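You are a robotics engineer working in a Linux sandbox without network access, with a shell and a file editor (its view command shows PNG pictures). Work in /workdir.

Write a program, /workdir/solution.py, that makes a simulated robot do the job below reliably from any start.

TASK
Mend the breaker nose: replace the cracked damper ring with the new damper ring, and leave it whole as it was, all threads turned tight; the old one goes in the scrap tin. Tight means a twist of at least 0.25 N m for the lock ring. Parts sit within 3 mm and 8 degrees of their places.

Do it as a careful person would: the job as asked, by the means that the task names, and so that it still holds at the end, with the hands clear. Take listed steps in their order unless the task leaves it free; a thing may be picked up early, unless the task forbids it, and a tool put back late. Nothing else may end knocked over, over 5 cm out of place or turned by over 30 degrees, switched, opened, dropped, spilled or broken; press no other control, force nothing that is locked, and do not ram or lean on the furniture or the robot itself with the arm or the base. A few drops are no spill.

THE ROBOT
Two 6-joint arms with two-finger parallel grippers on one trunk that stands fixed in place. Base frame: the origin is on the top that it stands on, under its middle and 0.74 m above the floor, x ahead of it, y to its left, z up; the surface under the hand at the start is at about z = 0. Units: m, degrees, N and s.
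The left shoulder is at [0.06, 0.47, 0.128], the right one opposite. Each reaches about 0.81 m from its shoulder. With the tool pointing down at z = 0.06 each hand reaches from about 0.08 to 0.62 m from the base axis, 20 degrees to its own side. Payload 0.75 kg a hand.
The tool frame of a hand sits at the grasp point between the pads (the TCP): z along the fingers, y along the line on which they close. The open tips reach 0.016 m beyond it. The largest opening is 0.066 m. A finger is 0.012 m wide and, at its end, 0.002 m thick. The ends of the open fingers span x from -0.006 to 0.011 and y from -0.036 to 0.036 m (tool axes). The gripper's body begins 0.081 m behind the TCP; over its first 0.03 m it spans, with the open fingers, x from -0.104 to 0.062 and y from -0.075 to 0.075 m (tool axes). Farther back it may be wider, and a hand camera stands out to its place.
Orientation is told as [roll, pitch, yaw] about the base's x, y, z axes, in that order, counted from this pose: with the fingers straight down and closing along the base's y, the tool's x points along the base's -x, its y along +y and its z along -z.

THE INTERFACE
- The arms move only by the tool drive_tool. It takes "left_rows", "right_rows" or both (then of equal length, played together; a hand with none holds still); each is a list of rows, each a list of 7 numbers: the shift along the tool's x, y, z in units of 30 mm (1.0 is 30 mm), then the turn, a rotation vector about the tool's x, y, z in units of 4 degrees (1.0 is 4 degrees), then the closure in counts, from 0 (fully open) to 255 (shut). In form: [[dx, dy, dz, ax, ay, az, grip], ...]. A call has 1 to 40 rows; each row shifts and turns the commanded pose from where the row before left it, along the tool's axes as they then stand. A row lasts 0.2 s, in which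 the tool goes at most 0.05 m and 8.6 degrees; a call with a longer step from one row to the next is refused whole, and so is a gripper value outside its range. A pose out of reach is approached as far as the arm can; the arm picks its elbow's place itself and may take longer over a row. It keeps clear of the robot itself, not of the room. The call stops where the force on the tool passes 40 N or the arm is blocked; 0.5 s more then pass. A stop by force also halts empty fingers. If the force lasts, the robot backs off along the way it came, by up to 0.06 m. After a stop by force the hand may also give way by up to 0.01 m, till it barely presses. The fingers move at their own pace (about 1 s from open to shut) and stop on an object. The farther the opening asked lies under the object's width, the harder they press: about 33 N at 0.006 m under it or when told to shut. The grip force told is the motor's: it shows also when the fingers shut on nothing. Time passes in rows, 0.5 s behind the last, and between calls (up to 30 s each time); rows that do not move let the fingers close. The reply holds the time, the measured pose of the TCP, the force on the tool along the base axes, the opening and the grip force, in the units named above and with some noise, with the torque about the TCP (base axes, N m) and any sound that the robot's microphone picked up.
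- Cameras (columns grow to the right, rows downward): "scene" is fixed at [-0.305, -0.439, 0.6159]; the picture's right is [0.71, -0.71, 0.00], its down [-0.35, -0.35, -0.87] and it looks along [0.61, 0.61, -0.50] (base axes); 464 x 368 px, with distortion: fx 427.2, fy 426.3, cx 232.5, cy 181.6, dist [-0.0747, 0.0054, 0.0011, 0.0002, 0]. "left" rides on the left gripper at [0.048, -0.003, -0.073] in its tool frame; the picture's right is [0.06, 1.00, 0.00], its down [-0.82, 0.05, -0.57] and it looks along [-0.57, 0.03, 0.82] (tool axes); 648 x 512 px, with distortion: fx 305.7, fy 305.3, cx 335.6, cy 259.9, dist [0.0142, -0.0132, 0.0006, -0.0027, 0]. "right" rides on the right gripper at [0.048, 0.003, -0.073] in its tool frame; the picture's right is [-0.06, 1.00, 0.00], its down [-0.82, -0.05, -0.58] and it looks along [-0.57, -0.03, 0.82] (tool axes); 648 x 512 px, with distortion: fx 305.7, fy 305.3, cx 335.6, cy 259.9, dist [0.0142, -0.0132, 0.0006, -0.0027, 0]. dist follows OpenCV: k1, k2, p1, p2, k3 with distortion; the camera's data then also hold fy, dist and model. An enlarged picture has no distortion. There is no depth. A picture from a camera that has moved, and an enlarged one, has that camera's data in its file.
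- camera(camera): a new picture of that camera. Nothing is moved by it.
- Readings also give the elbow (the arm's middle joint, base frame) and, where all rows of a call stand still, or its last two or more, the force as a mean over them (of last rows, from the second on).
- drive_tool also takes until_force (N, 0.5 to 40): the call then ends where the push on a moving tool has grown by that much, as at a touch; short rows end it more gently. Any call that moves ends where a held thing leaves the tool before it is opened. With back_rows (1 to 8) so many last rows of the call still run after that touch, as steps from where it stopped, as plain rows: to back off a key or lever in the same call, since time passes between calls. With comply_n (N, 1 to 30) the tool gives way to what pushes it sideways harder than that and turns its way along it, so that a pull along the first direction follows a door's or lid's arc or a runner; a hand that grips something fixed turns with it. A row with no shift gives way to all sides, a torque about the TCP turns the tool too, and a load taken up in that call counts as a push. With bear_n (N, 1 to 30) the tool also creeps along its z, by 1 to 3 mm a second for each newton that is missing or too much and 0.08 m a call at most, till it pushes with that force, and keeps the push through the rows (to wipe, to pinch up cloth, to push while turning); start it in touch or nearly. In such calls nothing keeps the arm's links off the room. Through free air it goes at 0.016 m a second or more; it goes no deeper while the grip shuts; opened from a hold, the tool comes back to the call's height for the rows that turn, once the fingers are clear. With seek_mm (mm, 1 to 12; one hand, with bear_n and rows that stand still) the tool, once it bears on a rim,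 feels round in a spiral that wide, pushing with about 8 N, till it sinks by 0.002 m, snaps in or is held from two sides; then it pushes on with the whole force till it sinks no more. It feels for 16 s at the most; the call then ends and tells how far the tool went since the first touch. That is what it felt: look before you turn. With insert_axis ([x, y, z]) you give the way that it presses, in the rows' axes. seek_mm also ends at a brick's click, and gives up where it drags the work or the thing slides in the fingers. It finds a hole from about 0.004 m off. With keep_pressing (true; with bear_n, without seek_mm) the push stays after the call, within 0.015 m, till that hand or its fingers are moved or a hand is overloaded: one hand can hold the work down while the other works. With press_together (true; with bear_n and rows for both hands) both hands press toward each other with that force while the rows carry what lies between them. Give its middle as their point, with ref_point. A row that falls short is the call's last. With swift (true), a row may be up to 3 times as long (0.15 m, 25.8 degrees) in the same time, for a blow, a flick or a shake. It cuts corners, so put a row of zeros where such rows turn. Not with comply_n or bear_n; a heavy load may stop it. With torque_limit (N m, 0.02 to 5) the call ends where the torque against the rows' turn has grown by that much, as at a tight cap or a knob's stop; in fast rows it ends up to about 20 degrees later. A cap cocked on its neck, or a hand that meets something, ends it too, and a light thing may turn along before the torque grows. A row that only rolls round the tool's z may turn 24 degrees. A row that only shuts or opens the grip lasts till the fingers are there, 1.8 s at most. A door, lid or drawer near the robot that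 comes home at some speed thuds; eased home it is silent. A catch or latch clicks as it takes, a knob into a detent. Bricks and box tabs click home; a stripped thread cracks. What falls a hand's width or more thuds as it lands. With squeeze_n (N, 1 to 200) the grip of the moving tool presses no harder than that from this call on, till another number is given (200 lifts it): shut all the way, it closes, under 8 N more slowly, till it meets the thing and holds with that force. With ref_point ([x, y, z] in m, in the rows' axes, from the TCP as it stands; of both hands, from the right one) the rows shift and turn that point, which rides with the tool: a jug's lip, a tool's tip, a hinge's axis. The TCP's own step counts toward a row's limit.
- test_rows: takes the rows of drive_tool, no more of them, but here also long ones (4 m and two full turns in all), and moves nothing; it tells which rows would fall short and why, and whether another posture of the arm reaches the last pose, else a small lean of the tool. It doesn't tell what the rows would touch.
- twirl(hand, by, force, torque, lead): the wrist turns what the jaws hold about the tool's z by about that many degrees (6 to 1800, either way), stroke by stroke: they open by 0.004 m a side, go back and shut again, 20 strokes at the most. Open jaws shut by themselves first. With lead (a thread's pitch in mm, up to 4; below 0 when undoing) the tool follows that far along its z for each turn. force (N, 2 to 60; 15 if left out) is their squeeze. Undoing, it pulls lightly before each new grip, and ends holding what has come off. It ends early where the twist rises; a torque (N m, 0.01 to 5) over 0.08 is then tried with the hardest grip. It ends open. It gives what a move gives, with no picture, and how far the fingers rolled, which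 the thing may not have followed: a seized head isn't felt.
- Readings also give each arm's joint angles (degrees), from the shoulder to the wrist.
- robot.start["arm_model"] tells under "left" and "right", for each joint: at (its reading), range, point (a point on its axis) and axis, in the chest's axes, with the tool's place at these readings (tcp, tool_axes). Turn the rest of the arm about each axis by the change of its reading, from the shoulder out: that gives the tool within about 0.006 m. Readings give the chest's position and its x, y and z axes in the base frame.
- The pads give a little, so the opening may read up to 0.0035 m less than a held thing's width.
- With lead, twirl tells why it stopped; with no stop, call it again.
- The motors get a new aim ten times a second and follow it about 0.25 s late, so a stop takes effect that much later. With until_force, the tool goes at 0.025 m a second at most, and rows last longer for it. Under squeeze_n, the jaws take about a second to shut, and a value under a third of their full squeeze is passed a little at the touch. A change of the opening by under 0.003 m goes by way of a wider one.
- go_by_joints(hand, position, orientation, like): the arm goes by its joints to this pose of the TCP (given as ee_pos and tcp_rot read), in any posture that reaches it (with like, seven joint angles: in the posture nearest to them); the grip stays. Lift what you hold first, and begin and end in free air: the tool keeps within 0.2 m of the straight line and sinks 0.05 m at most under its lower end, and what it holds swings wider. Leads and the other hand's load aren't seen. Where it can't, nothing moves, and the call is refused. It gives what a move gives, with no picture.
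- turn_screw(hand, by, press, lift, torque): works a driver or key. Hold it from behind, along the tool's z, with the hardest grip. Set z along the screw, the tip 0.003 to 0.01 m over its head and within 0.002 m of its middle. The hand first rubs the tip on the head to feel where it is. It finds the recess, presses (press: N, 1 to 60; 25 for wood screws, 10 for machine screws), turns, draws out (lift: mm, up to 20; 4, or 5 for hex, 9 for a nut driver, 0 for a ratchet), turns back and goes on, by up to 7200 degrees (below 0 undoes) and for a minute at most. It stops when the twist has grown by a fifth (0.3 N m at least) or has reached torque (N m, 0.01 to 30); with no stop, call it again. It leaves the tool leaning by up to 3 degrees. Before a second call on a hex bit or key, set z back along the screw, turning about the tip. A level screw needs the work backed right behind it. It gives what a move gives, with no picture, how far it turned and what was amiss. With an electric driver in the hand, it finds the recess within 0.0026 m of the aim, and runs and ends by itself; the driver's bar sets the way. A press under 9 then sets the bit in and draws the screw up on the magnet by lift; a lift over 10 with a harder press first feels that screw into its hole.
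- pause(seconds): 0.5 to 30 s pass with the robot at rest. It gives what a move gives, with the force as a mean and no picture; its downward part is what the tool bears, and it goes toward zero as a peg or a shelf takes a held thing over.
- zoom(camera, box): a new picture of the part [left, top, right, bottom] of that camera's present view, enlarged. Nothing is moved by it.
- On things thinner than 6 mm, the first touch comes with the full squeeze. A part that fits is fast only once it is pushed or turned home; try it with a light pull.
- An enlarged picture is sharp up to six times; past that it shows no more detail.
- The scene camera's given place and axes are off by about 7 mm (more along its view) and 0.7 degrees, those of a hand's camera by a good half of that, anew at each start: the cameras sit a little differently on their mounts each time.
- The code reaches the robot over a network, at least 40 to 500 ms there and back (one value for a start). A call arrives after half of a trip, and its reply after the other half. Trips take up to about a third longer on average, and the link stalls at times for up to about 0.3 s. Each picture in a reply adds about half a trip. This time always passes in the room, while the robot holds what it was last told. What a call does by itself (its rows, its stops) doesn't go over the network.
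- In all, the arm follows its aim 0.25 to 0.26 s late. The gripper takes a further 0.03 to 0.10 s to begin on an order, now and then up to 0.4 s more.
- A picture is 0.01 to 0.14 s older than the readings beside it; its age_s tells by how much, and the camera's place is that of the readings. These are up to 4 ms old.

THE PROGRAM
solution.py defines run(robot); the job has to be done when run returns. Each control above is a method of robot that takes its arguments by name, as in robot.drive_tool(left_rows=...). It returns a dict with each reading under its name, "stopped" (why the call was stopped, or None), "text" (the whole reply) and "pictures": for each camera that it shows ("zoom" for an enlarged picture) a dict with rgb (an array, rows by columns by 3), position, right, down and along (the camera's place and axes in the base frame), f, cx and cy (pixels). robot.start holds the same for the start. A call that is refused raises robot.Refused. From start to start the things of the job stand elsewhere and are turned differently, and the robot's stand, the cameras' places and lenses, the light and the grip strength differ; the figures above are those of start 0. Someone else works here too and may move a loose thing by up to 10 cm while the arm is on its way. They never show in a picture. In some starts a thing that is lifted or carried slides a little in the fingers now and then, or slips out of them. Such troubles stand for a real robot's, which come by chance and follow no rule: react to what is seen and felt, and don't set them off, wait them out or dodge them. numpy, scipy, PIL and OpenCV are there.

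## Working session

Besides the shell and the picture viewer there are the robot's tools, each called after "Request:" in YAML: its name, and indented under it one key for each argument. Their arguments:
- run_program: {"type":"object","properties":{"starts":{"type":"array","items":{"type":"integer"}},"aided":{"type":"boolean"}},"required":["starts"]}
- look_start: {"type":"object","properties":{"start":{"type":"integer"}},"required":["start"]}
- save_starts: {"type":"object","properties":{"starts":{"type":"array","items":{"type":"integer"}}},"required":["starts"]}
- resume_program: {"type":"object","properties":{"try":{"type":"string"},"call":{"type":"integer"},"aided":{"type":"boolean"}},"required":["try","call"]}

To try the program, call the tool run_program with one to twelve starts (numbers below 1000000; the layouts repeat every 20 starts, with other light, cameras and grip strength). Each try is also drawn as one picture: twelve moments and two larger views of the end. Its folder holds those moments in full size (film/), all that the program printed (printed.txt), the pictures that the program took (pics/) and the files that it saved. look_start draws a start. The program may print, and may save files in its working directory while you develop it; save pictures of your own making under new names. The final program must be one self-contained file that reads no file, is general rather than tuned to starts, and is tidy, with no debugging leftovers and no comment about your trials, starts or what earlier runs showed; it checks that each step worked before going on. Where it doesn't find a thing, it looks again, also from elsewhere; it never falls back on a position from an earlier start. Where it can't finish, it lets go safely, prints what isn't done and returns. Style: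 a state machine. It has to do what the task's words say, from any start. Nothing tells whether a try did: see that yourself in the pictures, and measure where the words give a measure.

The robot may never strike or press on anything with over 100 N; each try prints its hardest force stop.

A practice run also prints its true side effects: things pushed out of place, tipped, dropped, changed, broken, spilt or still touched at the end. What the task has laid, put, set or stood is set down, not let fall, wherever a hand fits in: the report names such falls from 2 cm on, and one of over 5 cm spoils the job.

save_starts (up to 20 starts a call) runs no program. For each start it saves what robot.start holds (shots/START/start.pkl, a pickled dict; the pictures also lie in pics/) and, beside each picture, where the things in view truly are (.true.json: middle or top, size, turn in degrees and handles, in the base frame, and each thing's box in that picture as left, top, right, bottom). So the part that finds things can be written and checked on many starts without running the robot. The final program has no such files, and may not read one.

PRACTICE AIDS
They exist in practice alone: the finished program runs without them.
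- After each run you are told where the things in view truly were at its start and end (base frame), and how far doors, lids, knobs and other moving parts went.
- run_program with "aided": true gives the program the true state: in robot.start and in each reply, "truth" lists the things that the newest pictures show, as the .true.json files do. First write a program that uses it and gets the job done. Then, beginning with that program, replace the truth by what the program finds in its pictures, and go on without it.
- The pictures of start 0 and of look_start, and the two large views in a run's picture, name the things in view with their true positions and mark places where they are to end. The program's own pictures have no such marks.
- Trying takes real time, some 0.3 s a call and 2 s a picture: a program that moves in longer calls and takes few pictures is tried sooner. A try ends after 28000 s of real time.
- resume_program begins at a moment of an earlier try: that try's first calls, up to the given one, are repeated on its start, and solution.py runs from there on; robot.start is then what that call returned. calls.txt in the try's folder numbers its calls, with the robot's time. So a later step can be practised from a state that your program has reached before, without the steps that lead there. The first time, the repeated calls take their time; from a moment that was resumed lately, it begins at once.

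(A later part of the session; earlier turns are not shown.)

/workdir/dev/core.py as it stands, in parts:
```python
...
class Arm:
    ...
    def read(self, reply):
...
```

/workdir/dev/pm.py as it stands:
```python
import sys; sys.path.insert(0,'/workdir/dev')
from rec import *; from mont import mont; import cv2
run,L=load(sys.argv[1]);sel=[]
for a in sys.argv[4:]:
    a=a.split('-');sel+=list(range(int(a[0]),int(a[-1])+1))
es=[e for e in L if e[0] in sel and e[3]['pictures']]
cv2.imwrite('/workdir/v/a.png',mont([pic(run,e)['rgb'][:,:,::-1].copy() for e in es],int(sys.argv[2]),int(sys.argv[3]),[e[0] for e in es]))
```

Request:
run_program:
  starts: [8,2]
  aided: true

```text
start 8: the program crashed; ended at 37 s after 28 calls; force stops 0; side effects: nose cap is still touched; picture: runs/007_start8/film.png
truly, at the start (base frame, m): new damper ring middle [0.306, 0.186, 0.007], turned -127.0 degrees; grip sleeve middle [0.235, -0.01, 0.105], turned -90.0 degrees; lock ring middle [0.235, -0.01, 0.127], turned -90.0 degrees; dust cap middle [0.235, -0.01, 0.145], turned -90.0 degrees; cracked damper ring middle [0.235, -0.01, 0.073], turned -90.0 degrees; scrap tin top [0.186, -0.251, 0.004], turned -130.0 degrees; breaker leaflet middle [0.502, 0.02, 0.133], turned -88.0 degrees; scrap tin middle [0.186, -0.251, 0.018], turned -130.0 degrees; demolition breaker middle [0.489, -0.424, 0.04], turned -90.0 degrees
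truly, at the end (base frame, m): new damper ring middle [0.306, 0.186, 0.007], turned -127.0 degrees; thrust collar middle [0.235, -0.01, 0.084], turned -90.0 degrees; grip sleeve middle [0.235, -0.01, 0.105], turned -90.0 degrees; lock ring middle [0.235, -0.01, 0.127], turned -90.0 degrees; dust cap middle [0.234, -0.011, 0.188], turned -90.0 degrees; cracked damper ring middle [0.235, -0.01, 0.073], turned -90.0 degrees; scrap tin top [0.186, -0.251, 0.004], turned -130.0 degrees; breaker leaflet middle [0.502, 0.02, 0.133], turned -88.0 degrees; scrap tin middle [0.186, -0.251, 0.018], turned -130.0 degrees; extension bar middle [-0.065, 0.29, 0.009], turned -94.0 degrees
3 sight 0.97 202 [-3.  -0.1  1.1  1.8  2.3 -2.3]
5 sight 0.96 220 [-0.4 -0.4  0.2  0.  -0.  -0. ]
7 sight 0.98 210 [ 0.4 -0.2  0.3 -0.  -0.   0. ]
10 sight 0.98 200 [ 0.  -0.   0.2  0.  -0.   0. ]
13 cap down [  1.7   2.3 143.5] tilt [ 0.2 -0.6] yaw 69.0 w 65.8 0.0 [2.5, 5.5, 1.8] [0.02, 0.09, 0.06] 
14 sight 0.97 194 [ 0.  -0.1  0.  -0.   0.  -0. ]
19 settled [  0.5   2.  142.6] tilt [-0.  -0.6] yaw 69.4 w 65.8 0.0 [-1.4, -4.3, -2.0] [0.29, -0.16, -0.02] 
20 shut [  1.9   1.9 142. ] tilt [ 0.  -0.6] yaw 69.4 w 32.7 33.6 [-2.8, -8.5, 0.8] [0.32, -0.18, -0.01] 
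23 up [  1.5   1.7 151. ] tilt [ 0.  -0.6] yaw 68.8 w 32.7 33.3 [6.7, 15.9, 4.4] [-0.26, 0.09, -0.07] 
24 up [  1.3   2.6 171.4] tilt [0.1 0. ] yaw 69.3 w 32.7 32.7 [1.8, 5.3, 1.7] [-0.07, 0.04, -0.02] 
25 up [  0.5   0.7 184.9] tilt [-0.1 -0.5] yaw 69.1 w 32.7 33.7 [-4.6, -14.2, -8.6] [0.3, -0.04, 0.0] 
Traceback (most recent call last):
  File "solution.py", line 590, in run
    A.look();x.zoom();x.side();x.save()
                               ~~~~~~^^
  File "solution.py", line 543, in save
    pickle.dump((r.n,{k:v for k,v in s.__dict__.items() if k not in('arms','A','B')},{k:a.__dict__ for k,a in s.arms.items()},s.A.side),open(f'state_{r.n}.pkl','wb'));print('SAVED',r.n)
    ~~~~~~~~~~~^^^^^^^^^^^^^^^^^^^^^^^^^^^^^^^^^^^^^^^^^^^^^^^^^^^^^^^^^^^^^^^^^^^^^^^^^^^^^^^^^^^^^^^^^^^^^^^^^^^^^^^^^^^^^^^^^^^^^^^^^^^^^^^^^^^^^^^^^^^^^^^^^^^^^^^
_pickle.PicklingError: Can't pickle <class '<run_path>.Chain'>: import of module '<run_path>' failed

start 2: the program crashed; ended at 31 s after 26 calls; force stops 0; side effects: nose cap is still touched; picture: runs/007_start2/film.png
truly, at the start (base frame, m): new damper ring middle [0.277, 0.255, 0.007], turned -21.0 degrees; thrust collar middle [0.235, 0.04, 0.084], turned -90.0 degrees; grip sleeve middle [0.235, 0.04, 0.105], turned -90.0 degrees; lock ring middle [0.235, 0.04, 0.127], turned -90.0 degrees; dust cap middle [0.235, 0.04, 0.145], turned -90.0 degrees; cracked damper ring middle [0.235, 0.04, 0.073], turned -90.0 degrees; scrap tin top [0.151, -0.134, 0.004], turned -91.0 degrees; breaker leaflet middle [0.469, 0.06, 0.133], turned -91.0 degrees; scrap tin middle [0.151, -0.134, 0.018], turned -91.0 degrees; demolition breaker middle [0.489, -0.374, 0.04], turned -90.0 degrees
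truly, at the end (base frame, m): new damper ring middle [0.277, 0.255, 0.007], turned -21.0 degrees; thrust collar middle [0.235, 0.04, 0.084], turned -90.0 degrees; grip sleeve middle [0.235, 0.04, 0.105], turned -90.0 degrees; lock ring middle [0.235, 0.04, 0.127], turned -90.0 degrees; dust cap middle [0.236, 0.041, 0.189], turned -90.0 degrees; cracked damper ring middle [0.235, 0.04, 0.073], turned -90.0 degrees; scrap tin top [0.151, -0.134, 0.004], turned -91.0 degrees; breaker leaflet middle [0.469, 0.06, 0.133], turned -91.0 degrees; scrap tin middle [0.151, -0.134, 0.018], turned -91.0 degrees; demolition breaker middle [0.489, -0.374, 0.04], turned -90.0 degrees
3 sight 0.97 202 [-7.8 -6.7  0.4 -2.6  1.   7.1]
5 sight 0.98 226 [ 1.   0.8  0.1 -0.  -0.  -0.2]
7 sight 0.97 197 [-0.6 -0.7 -0.4 -0.1  0.1 -0. ]
10 sight 0.98 194 [-0.   0.1  0.   0.   0.  -0. ]
13 cap down [  2.1  -1.9 148.7] tilt [ 0.5 -0. ] yaw -67.8 w 66.1 0.1 [-0.2, 1.7, 1.5] [-0.01, 0.12, -0.03] 
14 sight 0.98 190 [-0.1 -0.  -0.1 -0.   0.  -0. ]
17 settled [  1.   -1.9 141.4] tilt [ 0.1 -0.2] yaw -68.1 w 66.1 0.1 [-4.7, 11.4, -3.2] [-0.37, -0.08, -0.06] True
18 shut [ -0.6  -2.6 141.5] tilt [-0.1 -0.3] yaw -68.2 w 32.8 32.3 [-1.6, -0.9, 3.3] [0.12, 0.02, 0.02] 
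21 up [ -0.3  -2.3 155.7] tilt [0.  0.3] yaw -67.8 w 32.8 31.8 [-0.9, 1.2, 1.5] [0.26, 0.01, 0.07] 
22 up [  1.7  -1.4 168.9] tilt [-0.1  0.3] yaw -67.9 w 32.8 32.1 [2.9, -6.1, 4.0] [0.27, 0.19, 0.0] 
23 up [  0.4  -1.8 185.6] tilt [-0.   0.2] yaw -67.9 w 32.8 31.4 [1.2, -3.9, 3.3] [0.23, 0.16, 0.0] 
Traceback (most recent call last):
  File "solution.py", line 590, in run
    A.look();x.zoom();x.side();x.save()
                               ~~~~~~^^
  File "solution.py", line 543, in save
    pickle.dump((r.n,{k:v for k,v in s.__dict__.items() if k not in('arms','A','B')},{k:a.__dict__ for k,a in s.arms.items()},s.A.side),open(f'state_{r.n}.pkl','wb'));print('SAVED',r.n)
    ~~~~~~~~~~~^^^^^^^^^^^^^^^^^^^^^^^^^^^^^^^^^^^^^^^^^^^^^^^^^^^^^^^^^^^^^^^^^^^^^^^^^^^^^^^^^^^^^^^^^^^^^^^^^^^^^^^^^^^^^^^^^^^^^^^^^^^^^^^^^^^^^^^^^^^^^^^^^^^^^^^
_pickle.PicklingError: Can't pickle <class '<run_path>.Chain'>: import of module '<run_path>' failed
```

```bash
cd /workdir && for s in 8 2; do tail -n +11 runs/007_start$s/printed.txt | cut -c1-200; done
```

```text
25 up [  0.5   0.7 184.9] tilt [-0.1 -0.5] yaw 69.1 w 32.7 33.7 [-4.6, -14.2, -8.6] [0.3, -0.04, 0.0] 
Traceback (most recent call last):
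  File "solution.py", line 590, in run
    A.look();x.zoom();x.side();x.save()
                               ~~~~~~^^
  File "solution.py", line 543, in save
    pickle.dump((r.n,{k:v for k,v in s.__dict__.items() if k not in('arms','A','B')},{k:a.__dict__ for k,a in s.arms.items()},s.A.side),open(f'state_{r.n}.pkl','wb'));print('SAVED',r.n)
    ~~~~~~~~~~~^^^^^^^^^^^^^^^^^^^^^^^^^^^^^^^^^^^^^^^^^^^^^^^^^^^^^^^^^^^^^^^^^^^^^^^^^^^^^^^^^^^^^^^^^^^^^^^^^^^^^^^^^^^^^^^^^^^^^^^^^^^^^^^^^^^^^^^^^^^^^^^^^^^^^^^
_pickle.PicklingError: Can't pickle <class '<run_path>.Chain'>: import of module '<run_path>' failed
23 up [  0.4  -1.8 185.6] tilt [-0.   0.2] yaw -67.9 w 32.8 31.4 [1.2, -3.9, 3.3] [0.23, 0.16, 0.0] 
Traceback (most recent call last):
  File "solution.py", line 590, in run
    A.look();x.zoom();x.side();x.save()
                               ~~~~~~^^
  File "solution.py", line 543, in save
    pickle.dump((r.n,{k:v for k,v in s.__dict__.items() if k not in('arms','A','B')},{k:a.__dict__ for k,a in s.arms.items()},s.A.side),open(f'state_{r.n}.pkl','wb'));print('SAVED',r.n)
    ~~~~~~~~~~~^^^^^^^^^^^^^^^^^^^^^^^^^^^^^^^^^^^^^^^^^^^^^^^^^^^^^^^^^^^^^^^^^^^^^^^^^^^^^^^^^^^^^^^^^^^^^^^^^^^^^^^^^^^^^^^^^^^^^^^^^^^^^^^^^^^^^^^^^^^^^^^^^^^^^^^
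_pickle.PicklingError: Can't pickle <class '<run_path>.Chain'>: import of module '<run_path>' failed
```

```bash
cd /workdir && cat > dev/build.py <<'E'
import glob,sys,os
def source(): return '\n\n'.join(open(f).read() for f in sorted(glob.glob('/workdir/src/*.py')))
if __name__=='__main__':
    s=source(); open('/workdir/dev/core.py','w').write(s)
    if len(sys.argv)>1:
        if sys.argv[1]!='final':
            open('/workdir/dev/exp.py','w').write('from core import *\nimport core\n'+'\n'.join(open(f).read() for f in sys.argv[1:]))
            s='''import sys; sys.path.insert(0,'/workdir/dev')
import exp
def run(robot):
    out=sys.stdout; sys.stdout=open('log.txt','w',buffering=1)
    try: r=exp.run(robot)
    finally: sys.stdout=out
    print(r)
'''
        open('/workdir/solution.py','w').write(s)
E
python3 dev/build.py dev/e0.py dev/e1.py
```

```text
(no output)
```

Request:
run_program:
  starts: [8,2]
  aided: true

```text
start 8: the program ran to its end; ended at 308 s after 231 calls; force stops 0; side effects: none; picture: runs/008_start8/film.png
truly, at the start (base frame, m): new damper ring middle [0.306, 0.186, 0.007], turned -127.0 degrees; grip sleeve middle [0.235, -0.01, 0.105], turned -90.0 degrees; lock ring middle [0.235, -0.01, 0.127], turned -90.0 degrees; dust cap middle [0.235, -0.01, 0.145], turned -90.0 degrees; cracked damper ring middle [0.235, -0.01, 0.073], turned -90.0 degrees; scrap tin top [0.186, -0.251, 0.004], turned -130.0 degrees; breaker leaflet middle [0.502, 0.02, 0.133], turned -88.0 degrees; scrap tin middle [0.186, -0.251, 0.018], turned -130.0 degrees; demolition breaker middle [0.489, -0.424, 0.04], turned -90.0 degrees
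truly, at the end (base frame, m): new damper ring middle [0.306, 0.186, 0.007], turned -127.0 degrees; thrust collar middle [0.295, -0.119, 0.005], turned -90.0 degrees; grip sleeve middle [0.218, -0.117, 0.016], turned -86.0 degrees; lock ring middle [0.136, -0.097, 0.006], turned -117.0 degrees; dust cap middle [0.132, -0.008, 0.011], turned -90.0 degrees; cracked damper ring middle [0.333, -0.197, 0.007], turned -90.0 degrees; scrap tin top [0.186, -0.251, 0.004], turned -130.0 degrees; scrap tin middle [0.186, -0.251, 0.018], turned -130.0 degrees; breaker leaflet middle [0.502, 0.02, 0.133], turned -88.0 degrees; extension bar middle [-0.065, 0.29, 0.009], turned -94.0 degrees
None

start 2: the program ran to its end; ended at 281 s after 229 calls; force stops 0; side effects: none; picture: runs/008_start2/film.png
truly, at the start (base frame, m): new damper ring middle [0.277, 0.255, 0.007], turned -21.0 degrees; thrust collar middle [0.235, 0.04, 0.084], turned -90.0 degrees; grip sleeve middle [0.235, 0.04, 0.105], turned -90.0 degrees; lock ring middle [0.235, 0.04, 0.127], turned -90.0 degrees; dust cap middle [0.235, 0.04, 0.145], turned -90.0 degrees; cracked damper ring middle [0.235, 0.04, 0.073], turned -90.0 degrees; scrap tin top [0.151, -0.134, 0.004], turned -91.0 degrees; breaker leaflet middle [0.469, 0.06, 0.133], turned -91.0 degrees; scrap tin middle [0.151, -0.134, 0.018], turned -91.0 degrees; demolition breaker middle [0.489, -0.374, 0.04], turned -90.0 degrees
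truly, at the end (base frame, m): new damper ring middle [0.277, 0.255, 0.007], turned -21.0 degrees; thrust collar middle [0.299, 0.149, 0.005], turned -91.0 degrees; grip sleeve middle [0.223, 0.148, 0.016], turned -88.0 degrees; lock ring middle [0.138, 0.122, 0.006], turned -122.0 degrees; dust cap middle [0.134, 0.038, 0.011], turned -89.0 degrees; cracked damper ring middle [0.138, 0.211, 0.007], turned -89.0 degrees; scrap tin top [0.151, -0.134, 0.004], turned -91.0 degrees; breaker leaflet middle [0.469, 0.06, 0.133], turned -91.0 degrees; scrap tin middle [0.151, -0.134, 0.018], turned -91.0 degrees; demolition breaker middle [0.489, -0.374, 0.04], turned -90.0 degrees; extension bar middle [-0.065, 0.34, 0.009], turned -94.0 degrees
None
```

```bash
cd /workdir && tail -n +12 runs/008_start8/log.txt | cut -c1-160;  grep -E "roll|pull|SAVED|stop" runs/008_start2/log.txt | cut -c1-160
```

```text
SAVED 26
30 set [-101.7    2.9    6.5] tilt [0.2 0.1] yaw 69.1 w 32.9 33.4 [-1.3, 1.3, 4.5] [-0.1, -0.13, -0.07] 
39 sight 0.98 212 [-0.3  1.  -0.7  0.1 -0.  -0. ]
42 lock down [  0.5   1.4 129.7] tilt [0.1 0. ] yaw -80.7 w 65.9 0.0 [4.2, 10.9, 4.7] [-0.25, 0.17, 0.0] 
43 sight 0.98 203 [-0.3  0.2  0.2 -0.  -0.  -0. ]
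46 settled [ -0.    0.2 123.4] tilt [ 0.  -0.3] yaw -81.0 w 65.9 0.1 [-3.7, -8.7, -2.4] [0.28, -0.18, 0.0] True
47 shut [  0.4  -0.1 123.5] tilt [ 0.  -0.3] yaw -81.0 w 36.9 32.6 [-4.1, -9.1, 0.4] [0.38, -0.24, 0.02] 
SAVED 49
50 roll [  0.8   0.7 123.9] tilt [ 0.2 -0.1] yaw 18.6 w 36.9 32.9 [-0.4, -3.3, 0.4] [-0.2, -0.1, -0.08] 
51 pull [ -0.4   0.3 127. ] tilt [-0.3 -1.1] yaw 19.1 w 36.9 32.7 [-6.5, -15.7, -24.2] [0.42, -0.36, -0.02] 
53 roll [  0.3   0.1 127.2] tilt [ 0.3 -0.1] yaw 118.8 w 36.8 32.4 [3.6, 11.7, 10.8] [-0.23, -0.1, -0.04] 
54 pull [  0.1  -0.  127.6] tilt [-0.2 -1.3] yaw 119.1 w 36.9 32.3 [-6.3, -18.0, -23.0] [0.42, -0.37, 0.01] 
56 roll [  0.5   0.9 127.7] tilt [0.3 0. ] yaw -141.5 w 36.8 32.3 [1.0, -0.9, 2.6] [0.0, 0.07, -0.06] 
57 pull [  0.4   0.7 127.7] tilt [-0.2 -0.9] yaw -140.9 w 36.9 32.8 [-5.1, -14.8, -23.6] [0.51, -0.29, -0.06] 
61 back [  0.2  -0.6 124.4] tilt [ 0.1 -0.5] yaw -80.1 w 52.7 0.0 [1.0, 1.4, 1.2] [-0.03, 0.05, 0.01] 
62 sight 0.97 194 [ 0.  0. -0. -0. -0. -0.]
67 settled [ -0.1   2.1 127.2] tilt [-0.1  0.2] yaw -80.9 w 52.7 0.0 [1.9, 9.8, 5.8] [-0.23, 0.16, -0.02] 
68 shut [  0.1   1.7 126.8] tilt [0.  0.1] yaw -80.8 w 36.9 32.9 [4.9, 14.6, 7.5] [-0.37, 0.19, -0.02] 
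69 roll [ -0.4   0.3 127.3] tilt [-0.1 -0.2] yaw 18.6 w 36.9 32.8 [1.9, 8.1, 7.2] [0.24, -0.19, -0.06] 
70 pull [ -0.6   0.2 127.6] tilt [-0.6 -1.3] yaw 19.2 w 37.0 33.0 [-6.5, -18.7, -25.3] [0.44, -0.3, -0.03] 
72 roll [  0.5  -0.2 127.9] tilt [-0.  -0.3] yaw 118.6 w 36.9 32.8 [2.4, 4.2, 4.1] [-0.18, -0.07, -0.08] 
73 pull [  0.7  -0.3 128.3] tilt [-0.5 -1.5] yaw 119.1 w 37.0 33.2 [-7.1, -18.7, -24.5] [0.42, -0.3, -0.02] 
75 roll [  1.1   1.2 128.5] tilt [0.2 0.2] yaw -141.4 w 36.9 33.1 [5.9, 16.3, 11.6] [-0.47, 0.0, -0.06] 
76 pull [  0.5   0.8 129.7] tilt [-0.3 -0.8] yaw -140.8 w 37.0 33.1 [-6.4, -15.4, -23.4] [0.43, -0.37, -0.06] 
80 back [  0.3  -0.  128.1] tilt [ 0.1 -0.1] yaw -80.3 w 52.8 0.0 [1.9, 3.6, 3.4] [-0.25, 0.16, 0.04] 
81 sight 0.96 193 [ 0.  -0.   0.1 -0.  -0.   0. ]
82 settled [  0.6   0.1 125.6] tilt [0.1 0. ] yaw -81.1 w 52.8 0.0 [1.1, 0.4, 0.0] [0.19, -0.08, 0.02] True
83 shut [  0.3  -0.1 124.2] tilt [ 0.2 -0.1] yaw -80.9 w 36.7 32.7 [-6.0, -15.9, -5.3] [0.43, -0.27, 0.01] 
84 roll [  0.6   0.9 124.5] tilt [0.2 0.3] yaw 18.6 w 36.7 32.3 [-0.9, -0.5, 0.1] [0.0, -0.09, -0.04] 
85 pull [ -0.4   0.2 127.6] tilt [-0.4 -0.9] yaw 19.0 w 37.0 33.0 [-7.0, -16.9, -25.1] [0.36, -0.32, -0.05] 
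87 roll [  0.5   0.2 128. ] tilt [0.3 0.2] yaw 118.8 w 36.9 32.1 [5.4, 11.3, 9.2] [-0.3, 0.4, -0.1] 
88 pull [  0.6  -0.1 128.4] tilt [-0.2 -1. ] yaw 119.3 w 37.0 32.2 [-7.5, -17.8, -23.8] [0.44, -0.24, -0.01] 
90 roll [  0.6   0.9 128.6] tilt [0.2 0.4] yaw -141.3 w 36.9 32.2 [1.3, 2.5, 3.2] [-0.05, 0.13, -0.08] 
91 pull [  0.2   0.4 129.4] tilt [-0.2 -0.5] yaw -140.7 w 37.0 33.1 [-5.5, -13.4, -24.2] [0.43, -0.35, -0.07] 
95 back [  0.7  -1.3 128.7] tilt [0.2 0.1] yaw -80.1 w 52.6 0.1 [-0.9, -2.2, 1.3] [-0.35, 0.03, -0.01] 
96 sight 0.98 195 [ 0.   0.   0.1  0.  -0.   0. ]
99 settled [ -0.2  -0.6 127.1] tilt [-0.1 -0.4] yaw -80.7 w 52.6 0.0 [0.4, 3.0, 0.9] [0.04, 0.01, -0.04] True
100 shut [  0.4  -0.3 127. ] tilt [ 0.  -0.3] yaw -80.7 w 36.8 33.0 [-4.6, -13.9, -2.0] [0.35, -0.19, 0.0] 
101 roll [  1.1   0.8 127.3] tilt [0.2 0.1] yaw 18.5 w 36.8 32.7 [2.8, 7.8, 2.3] [-0.19, 0.01, -0.07] 
102 pull [  0.    0.6 129.4] tilt [-0.5 -1. ] yaw 19.1 w 36.8 32.8 [-6.3, -15.9, -24.9] [0.45, -0.32, -0.04] 
104 roll [  0.1   0.6 129.6] tilt [0.1 0.3] yaw 118.5 w 36.7 32.0 [4.9, 14.9, 8.9] [-0.18, 0.23, -0.05] 
105 pull [ -0.3  -1.4 143.2] tilt [-0.  -0.4] yaw 119.4 w 36.7 32.6 [-7.3, -15.6, -6.7] [0.31, -0.02, 0.0] 
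107 up [ -1.   -1.4 156.4] tilt [-0.2 -0.3] yaw 119.4 w 36.7 32.4 [-0.7, 2.1, 0.6] [-0.14, 0.14, -0.05] 
108 up [ -0.1  -1.5 170.3] tilt [-0.1 -0.3] yaw 119.4 w 36.7 32.7 [1.3, 3.2, 0.2] [-0.23, -0.03, 0.02] 
SAVED 112
116 set [-98.6 -86.1   4. ] tilt [0.1 0.4] yaw 69.2 w 36.7 32.2 [-2.4, -7.6, 8.6] [-0.08, -0.11, -0.05] 
125 sight 0.98 210 [ 0.4 -0.8  0.4 -0.1  0.   0. ]
128 sleeve down [  1.3  -0.9 107.2] tilt [-0.2 -0.4] yaw 69.1 w 65.7 0.1 [-0.9, -2.1, -3.0] [0.01, -0.09, 0.0] 
129 sight 1.00 195 [-0.1 -0.4  0.1 -0.   0.   0. ]
134 settled [  1.    2.  103.2] tilt [0.2 0.5] yaw 69.2 w 65.7 0.0 [3.1, 9.2, 2.7] [-0.32, 0.04, -0.03] 
135 shut [  1.2   1.7 102.9] tilt [0.2 0.4] yaw 69.2 w 51.0 33.1 [4.3, 9.5, 2.7] [-0.08, 0.15, 0.0] 
138 up [  0.9   1.9 119.5] tilt [0.1 0. ] yaw 69.1 w 51.0 32.5 [4.1, 11.2, 4.7] [-0.31, -0.02, -0.04] 
139 up [  1.6   2.1 131.3] tilt [ 0.  -0.1] yaw 69.3 w 51.0 32.6 [1.6, 6.1, 1.0] [0.02, 0.09, 0.01] 
140 up [  1.1   2.1 145.8] tilt [-0.  -0.1] yaw 69.1 w 51.0 33.1 [4.4, 10.4, 3.5] [-0.31, 0.05, -0.05] 
141 up [  1.2   2.4 162.7] tilt [0.1 0.1] yaw 69.5 w 51.0 32.8 [2.8, 7.8, 1.8] [0.01, 0.02, 0.0] 
142 up [  1.    2.8 175.3] tilt [-0.1 -0.3] yaw 69.1 w 51.0 32.8 [6.1, 16.7, 5.9] [-0.3, 0.02, -0.03] 
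143 up [  0.8   1.  191.5] tilt [ 0.  -0.2] yaw 69.2 w 51.0 32.7 [-3.4, -9.9, -6.5] [0.17, -0.01, 0.04] 
SAVED 146
150 set [-12.5 -97.1  33.7] tilt [1.7 4. ] yaw 69.3 w 51.0 33.0 [-1.2, -5.0, 15.7] [2.79, -0.69, 0.08] 
159 sight 0.96 227 [ 0.4  0.1  0.1  0.1 -0.  -0. ]
162 collar down [ 2.5  0.4 85.3] tilt [ 0.  -0.3] yaw 69.4 w 65.6 0.0 [-2.0, -6.1, -4.0] [0.3, -0.04, 0.0] 
163 sight 0.98 191 [-0.3 -0.3  0.1 -0.1  0.   0. ]
167 settled [ 0.6  1.7 82.6] tilt [-0.2  0.1] yaw 69.4 w 65.6 0.1 [1.0, 2.7, 0.2] [-0.26, 0.17, -0.03] True
168 shut [ 1.5  1.5 82.8] tilt [0. 0.] yaw 69.4 w 40.9 32.8 [-0.5, -1.7, 0.3] [-0.14, 0.15, -0.01] 
171 up [ 1.3  1.  93. ] tilt [ 0.  -0.5] yaw 69.3 w 40.9 32.5 [3.7, 10.7, 0.9] [-0.29, 0.01, -0.01] 
172 up [  1.1   1.5 106.5] tilt [-0.3 -0.7] yaw 69.2 w 40.9 32.9 [4.7, 11.0, 0.8] [0.03, -0.01, 0.02] 
173 up [  1.2   1.3 122.9] tilt [-0.1 -0.4] yaw 69.2 w 40.9 32.7 [8.1, 16.8, 6.3] [-0.33, 0.13, 0.07] 
174 up [ -0.3   1.4 138.2] tilt [-0.3 -0.5] yaw 69.3 w 40.9 32.7 [3.0, 7.3, 0.5] [-0.28, 0.1, -0.01] 
175 up [  1.2   2.6 155.3] tilt [ 0.1 -0.2] yaw 69.1 w 40.9 32.8 [4.9, 12.6, 3.6] [-0.34, 0.05, 0.02] 
176 up [ -0.9   1.8 169. ] tilt [-0.4 -0.1] yaw 69.5 w 40.9 32.6 [0.1, 0.1, -1.4] [-0.25, 0.1, 0.01] 
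SAVED 179
183 set [  62.7 -107.3    2.7] tilt [0.2 0.5] yaw 69.5 w 40.9 32.5 [1.3, 2.8, 2.5] [-0.26, -0.05, -0.02] 
192 sight 0.96 227 [ 0.   0.2 -0.1  0.1 -0.  -0. ]
195 damper down [ 2.1  2.3 73.9] tilt [-0.  -0.1] yaw 69.3 w 65.9 0.1 [1.7, 3.6, 0.6] [-0.27, 0.05, -0.03] 
196 sight 0.99 189 [-0.2 -0.3  0.2 -0.1  0.   0.1]
200 settled [ 0.7  1.2 69.6] tilt [-0.1 -0.2] yaw 69.2 w 65.9 0.1 [1.1, 3.8, 0.9] [-0.27, 0.2, -0.04] True
201 shut [ 1.   1.2 69.6] tilt [ 0.  -0.2] yaw 69.1 w 42.5 32.5 [0.0, 0.3, -0.4] [0.18, 0.04, 0.04] 
204 up [ 0.8  0.7 79.3] tilt [-0.2 -0.5] yaw 69.3 w 42.5 33.4 [3.7, 8.2, -1.0] [-0.07, -0.04, 0.01] 
205 up [ 0.7  1.1 94.2] tilt [-0.2 -0.6] yaw 69.2 w 42.5 32.7 [-1.3, -3.6, -2.5] [-0.01, -0.09, 0.01] 
206 up [  0.6   0.6 110.3] tilt [-0.  -0.5] yaw 69.2 w 42.5 33.0 [2.3, 6.3, 0.5] [-0.25, 0.1, 0.01] 
207 up [  0.5   1.4 124.3] tilt [-0.3 -0.5] yaw 69.1 w 42.5 32.8 [-0.2, -2.5, -4.7] [0.21, -0.07, 0.01] 
208 up [  0.2   1.  140.5] tilt [-0.1 -0.4] yaw 69.3 w 42.5 32.9 [1.6, 5.4, -0.7] [-0.32, 0.0, -0.01] 
209 up [ -0.6   2.  157.2] tilt [-0.2 -0.1] yaw 69.1 w 42.5 32.7 [2.7, 6.8, 1.8] [-0.31, 0.02, -0.05] 
210 up [ -0.1   1.3 171.8] tilt [-0.  -0.2] yaw 69.2 w 42.5 32.6 [-3.5, -10.8, -5.9] [0.21, -0.14, 0.08] 
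SAVED 213
217 set [ 101.8 -185.6    3.8] tilt [0.  0.7] yaw 69.0 w 42.5 33.0 [-3.5, -3.0, 1.4] [0.1, -0.23, -0.04] 
225 sight 0.96 230 [ 0.3  0.4 -0.2  0.1 -0.1 -0.1]
230 sight 0.92 211 [-0.1 -0.   0.1 -0.   0.   0. ]
SAVED 231
SAVED 25
SAVED 49
50 roll [ -0.3   3.7 124.1] tilt [-0.2  0.8] yaw -118.6 w 37.2 32.1 [1.2, -2.6, 11.5] [0.03, 0.05, -0.09] 
51 pull [ -0.3   3.8 124.5] tilt [-0.7  1.9] yaw -118.3 w 37.2 31.7 [-8.6, 20.1, -23.5] [-0.35, -0.26, -0.09] 
53 roll [ -2.6   2.3 124.3] tilt [-0.7  0.6] yaw -18.6 w 37.1 32.5 [-0.4, -3.1, 11.1] [0.3, 0.36, 0.01] 
54 pull [ -2.6   2.4 124.5] tilt [-1.   1.2] yaw -18.3 w 37.2 32.4 [-8.3, 18.6, -23.2] [-0.45, -0.04, 0.01] 
56 roll [ -1.3  -0.2 124.6] tilt [ 0.  -0.1] yaw 81.2 w 37.1 31.7 [1.8, -8.9, 12.6] [0.44, 0.19, -0.04] 
57 pull [ -1.4   0.2 125.4] tilt [-0.6  1.2] yaw 81.5 w 37.2 32.5 [-5.6, 14.6, -22.6] [-0.42, -0.2, -0.06] 
68 roll [  0.1   3.6 125.9] tilt [-0.3  1. ] yaw -118.5 w 36.5 31.8 [0.4, -0.5, 10.9] [-0.22, -0.1, -0.15] 
69 pull [  0.1   3.7 126.1] tilt [-0.7  2. ] yaw -118.1 w 36.6 32.6 [-9.5, 23.4, -24.8] [-0.29, -0.3, -0.15] 
71 roll [ -2.6   2.2 126.1] tilt [-0.4  0.9] yaw -18.6 w 36.6 31.6 [1.4, -6.3, 12.5] [0.48, 0.25, -0.08] 
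72 pull [ -2.6   2.2 126.4] tilt [-0.9  1.8] yaw -18.2 w 36.6 32.2 [-10.0, 21.1, -24.0] [-0.33, -0.24, -0.05] 
74 roll [ -1.1   0.4 126.4] tilt [-0.2  0.4] yaw 81.6 w 36.5 32.0 [-2.0, 2.7, 2.4] [0.32, 0.26, -0.03] 
75 pull [ -1.3   0.5 126.9] tilt [-0.8  1.6] yaw 81.8 w 36.6 32.0 [-8.2, 18.5, -23.8] [-0.39, -0.24, -0.04] 
86 roll [  0.3   4.3 126.5] tilt [-0.4  1.2] yaw -118.5 w 36.9 31.9 [0.7, 0.6, 9.9] [-0.36, 0.05, -0.12] 
87 pull [  0.1   4.3 126.9] tilt [-0.9  2.3] yaw -118.2 w 36.9 32.1 [-9.1, 22.1, -24.4] [-0.32, -0.23, -0.09] 
89 roll [ -3.1   2.7 126.8] tilt [-0.9  1.1] yaw -18.3 w 36.9 31.8 [-3.3, 5.4, 4.0] [0.15, 0.33, -0.03] 
90 pull [ -2.9   2.6 127.4] tilt [-1.2  2.1] yaw -18.1 w 36.9 32.2 [-8.7, 21.1, -24.5] [-0.44, 0.01, -0.03] 
92 roll [ -1.2   0.  127.4] tilt [-0.2  0.5] yaw 81.5 w 36.9 31.7 [0.7, -3.5, 8.1] [0.37, 0.27, -0.06] 
93 pull [ -1.2   0.5 128.7] tilt [-0.7  1.4] yaw 81.8 w 36.9 32.0 [-7.1, 16.9, -23.1] [-0.39, -0.28, -0.07] 
105 roll [ -0.2   3.7 127.1] tilt [-0.2  1.2] yaw -118.7 w 37.0 32.2 [1.4, -3.2, 9.7] [-0.09, -0.01, -0.11] 
106 pull [ -0.2   3.3 128.8] tilt [-0.7  2.1] yaw -118.4 w 36.9 32.0 [-8.1, 22.0, -24.4] [-0.33, -0.21, -0.09] 
108 roll [ -2.7   1.9 128.5] tilt [-0.6  0.9] yaw -18.5 w 36.7 31.7 [-0.4, -2.5, 6.6] [0.42, 0.24, -0.05] 
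109 pull [ -1.8   0.9 139.1] tilt [-0.3  1. ] yaw -17.9 w 36.7 31.7 [-4.6, 10.0, -7.7] [-0.35, -0.03, -0.02] 
SAVED 116
SAVED 148
SAVED 178
SAVED 211
SAVED 229
```

```bash
cd /workdir && python3 dev/pm.py runs/008_start8 5 390 110-112 120-121 144-146 154-155 177-179 187-188 211-213 221-222 226-231
```

```text
(no output)
```

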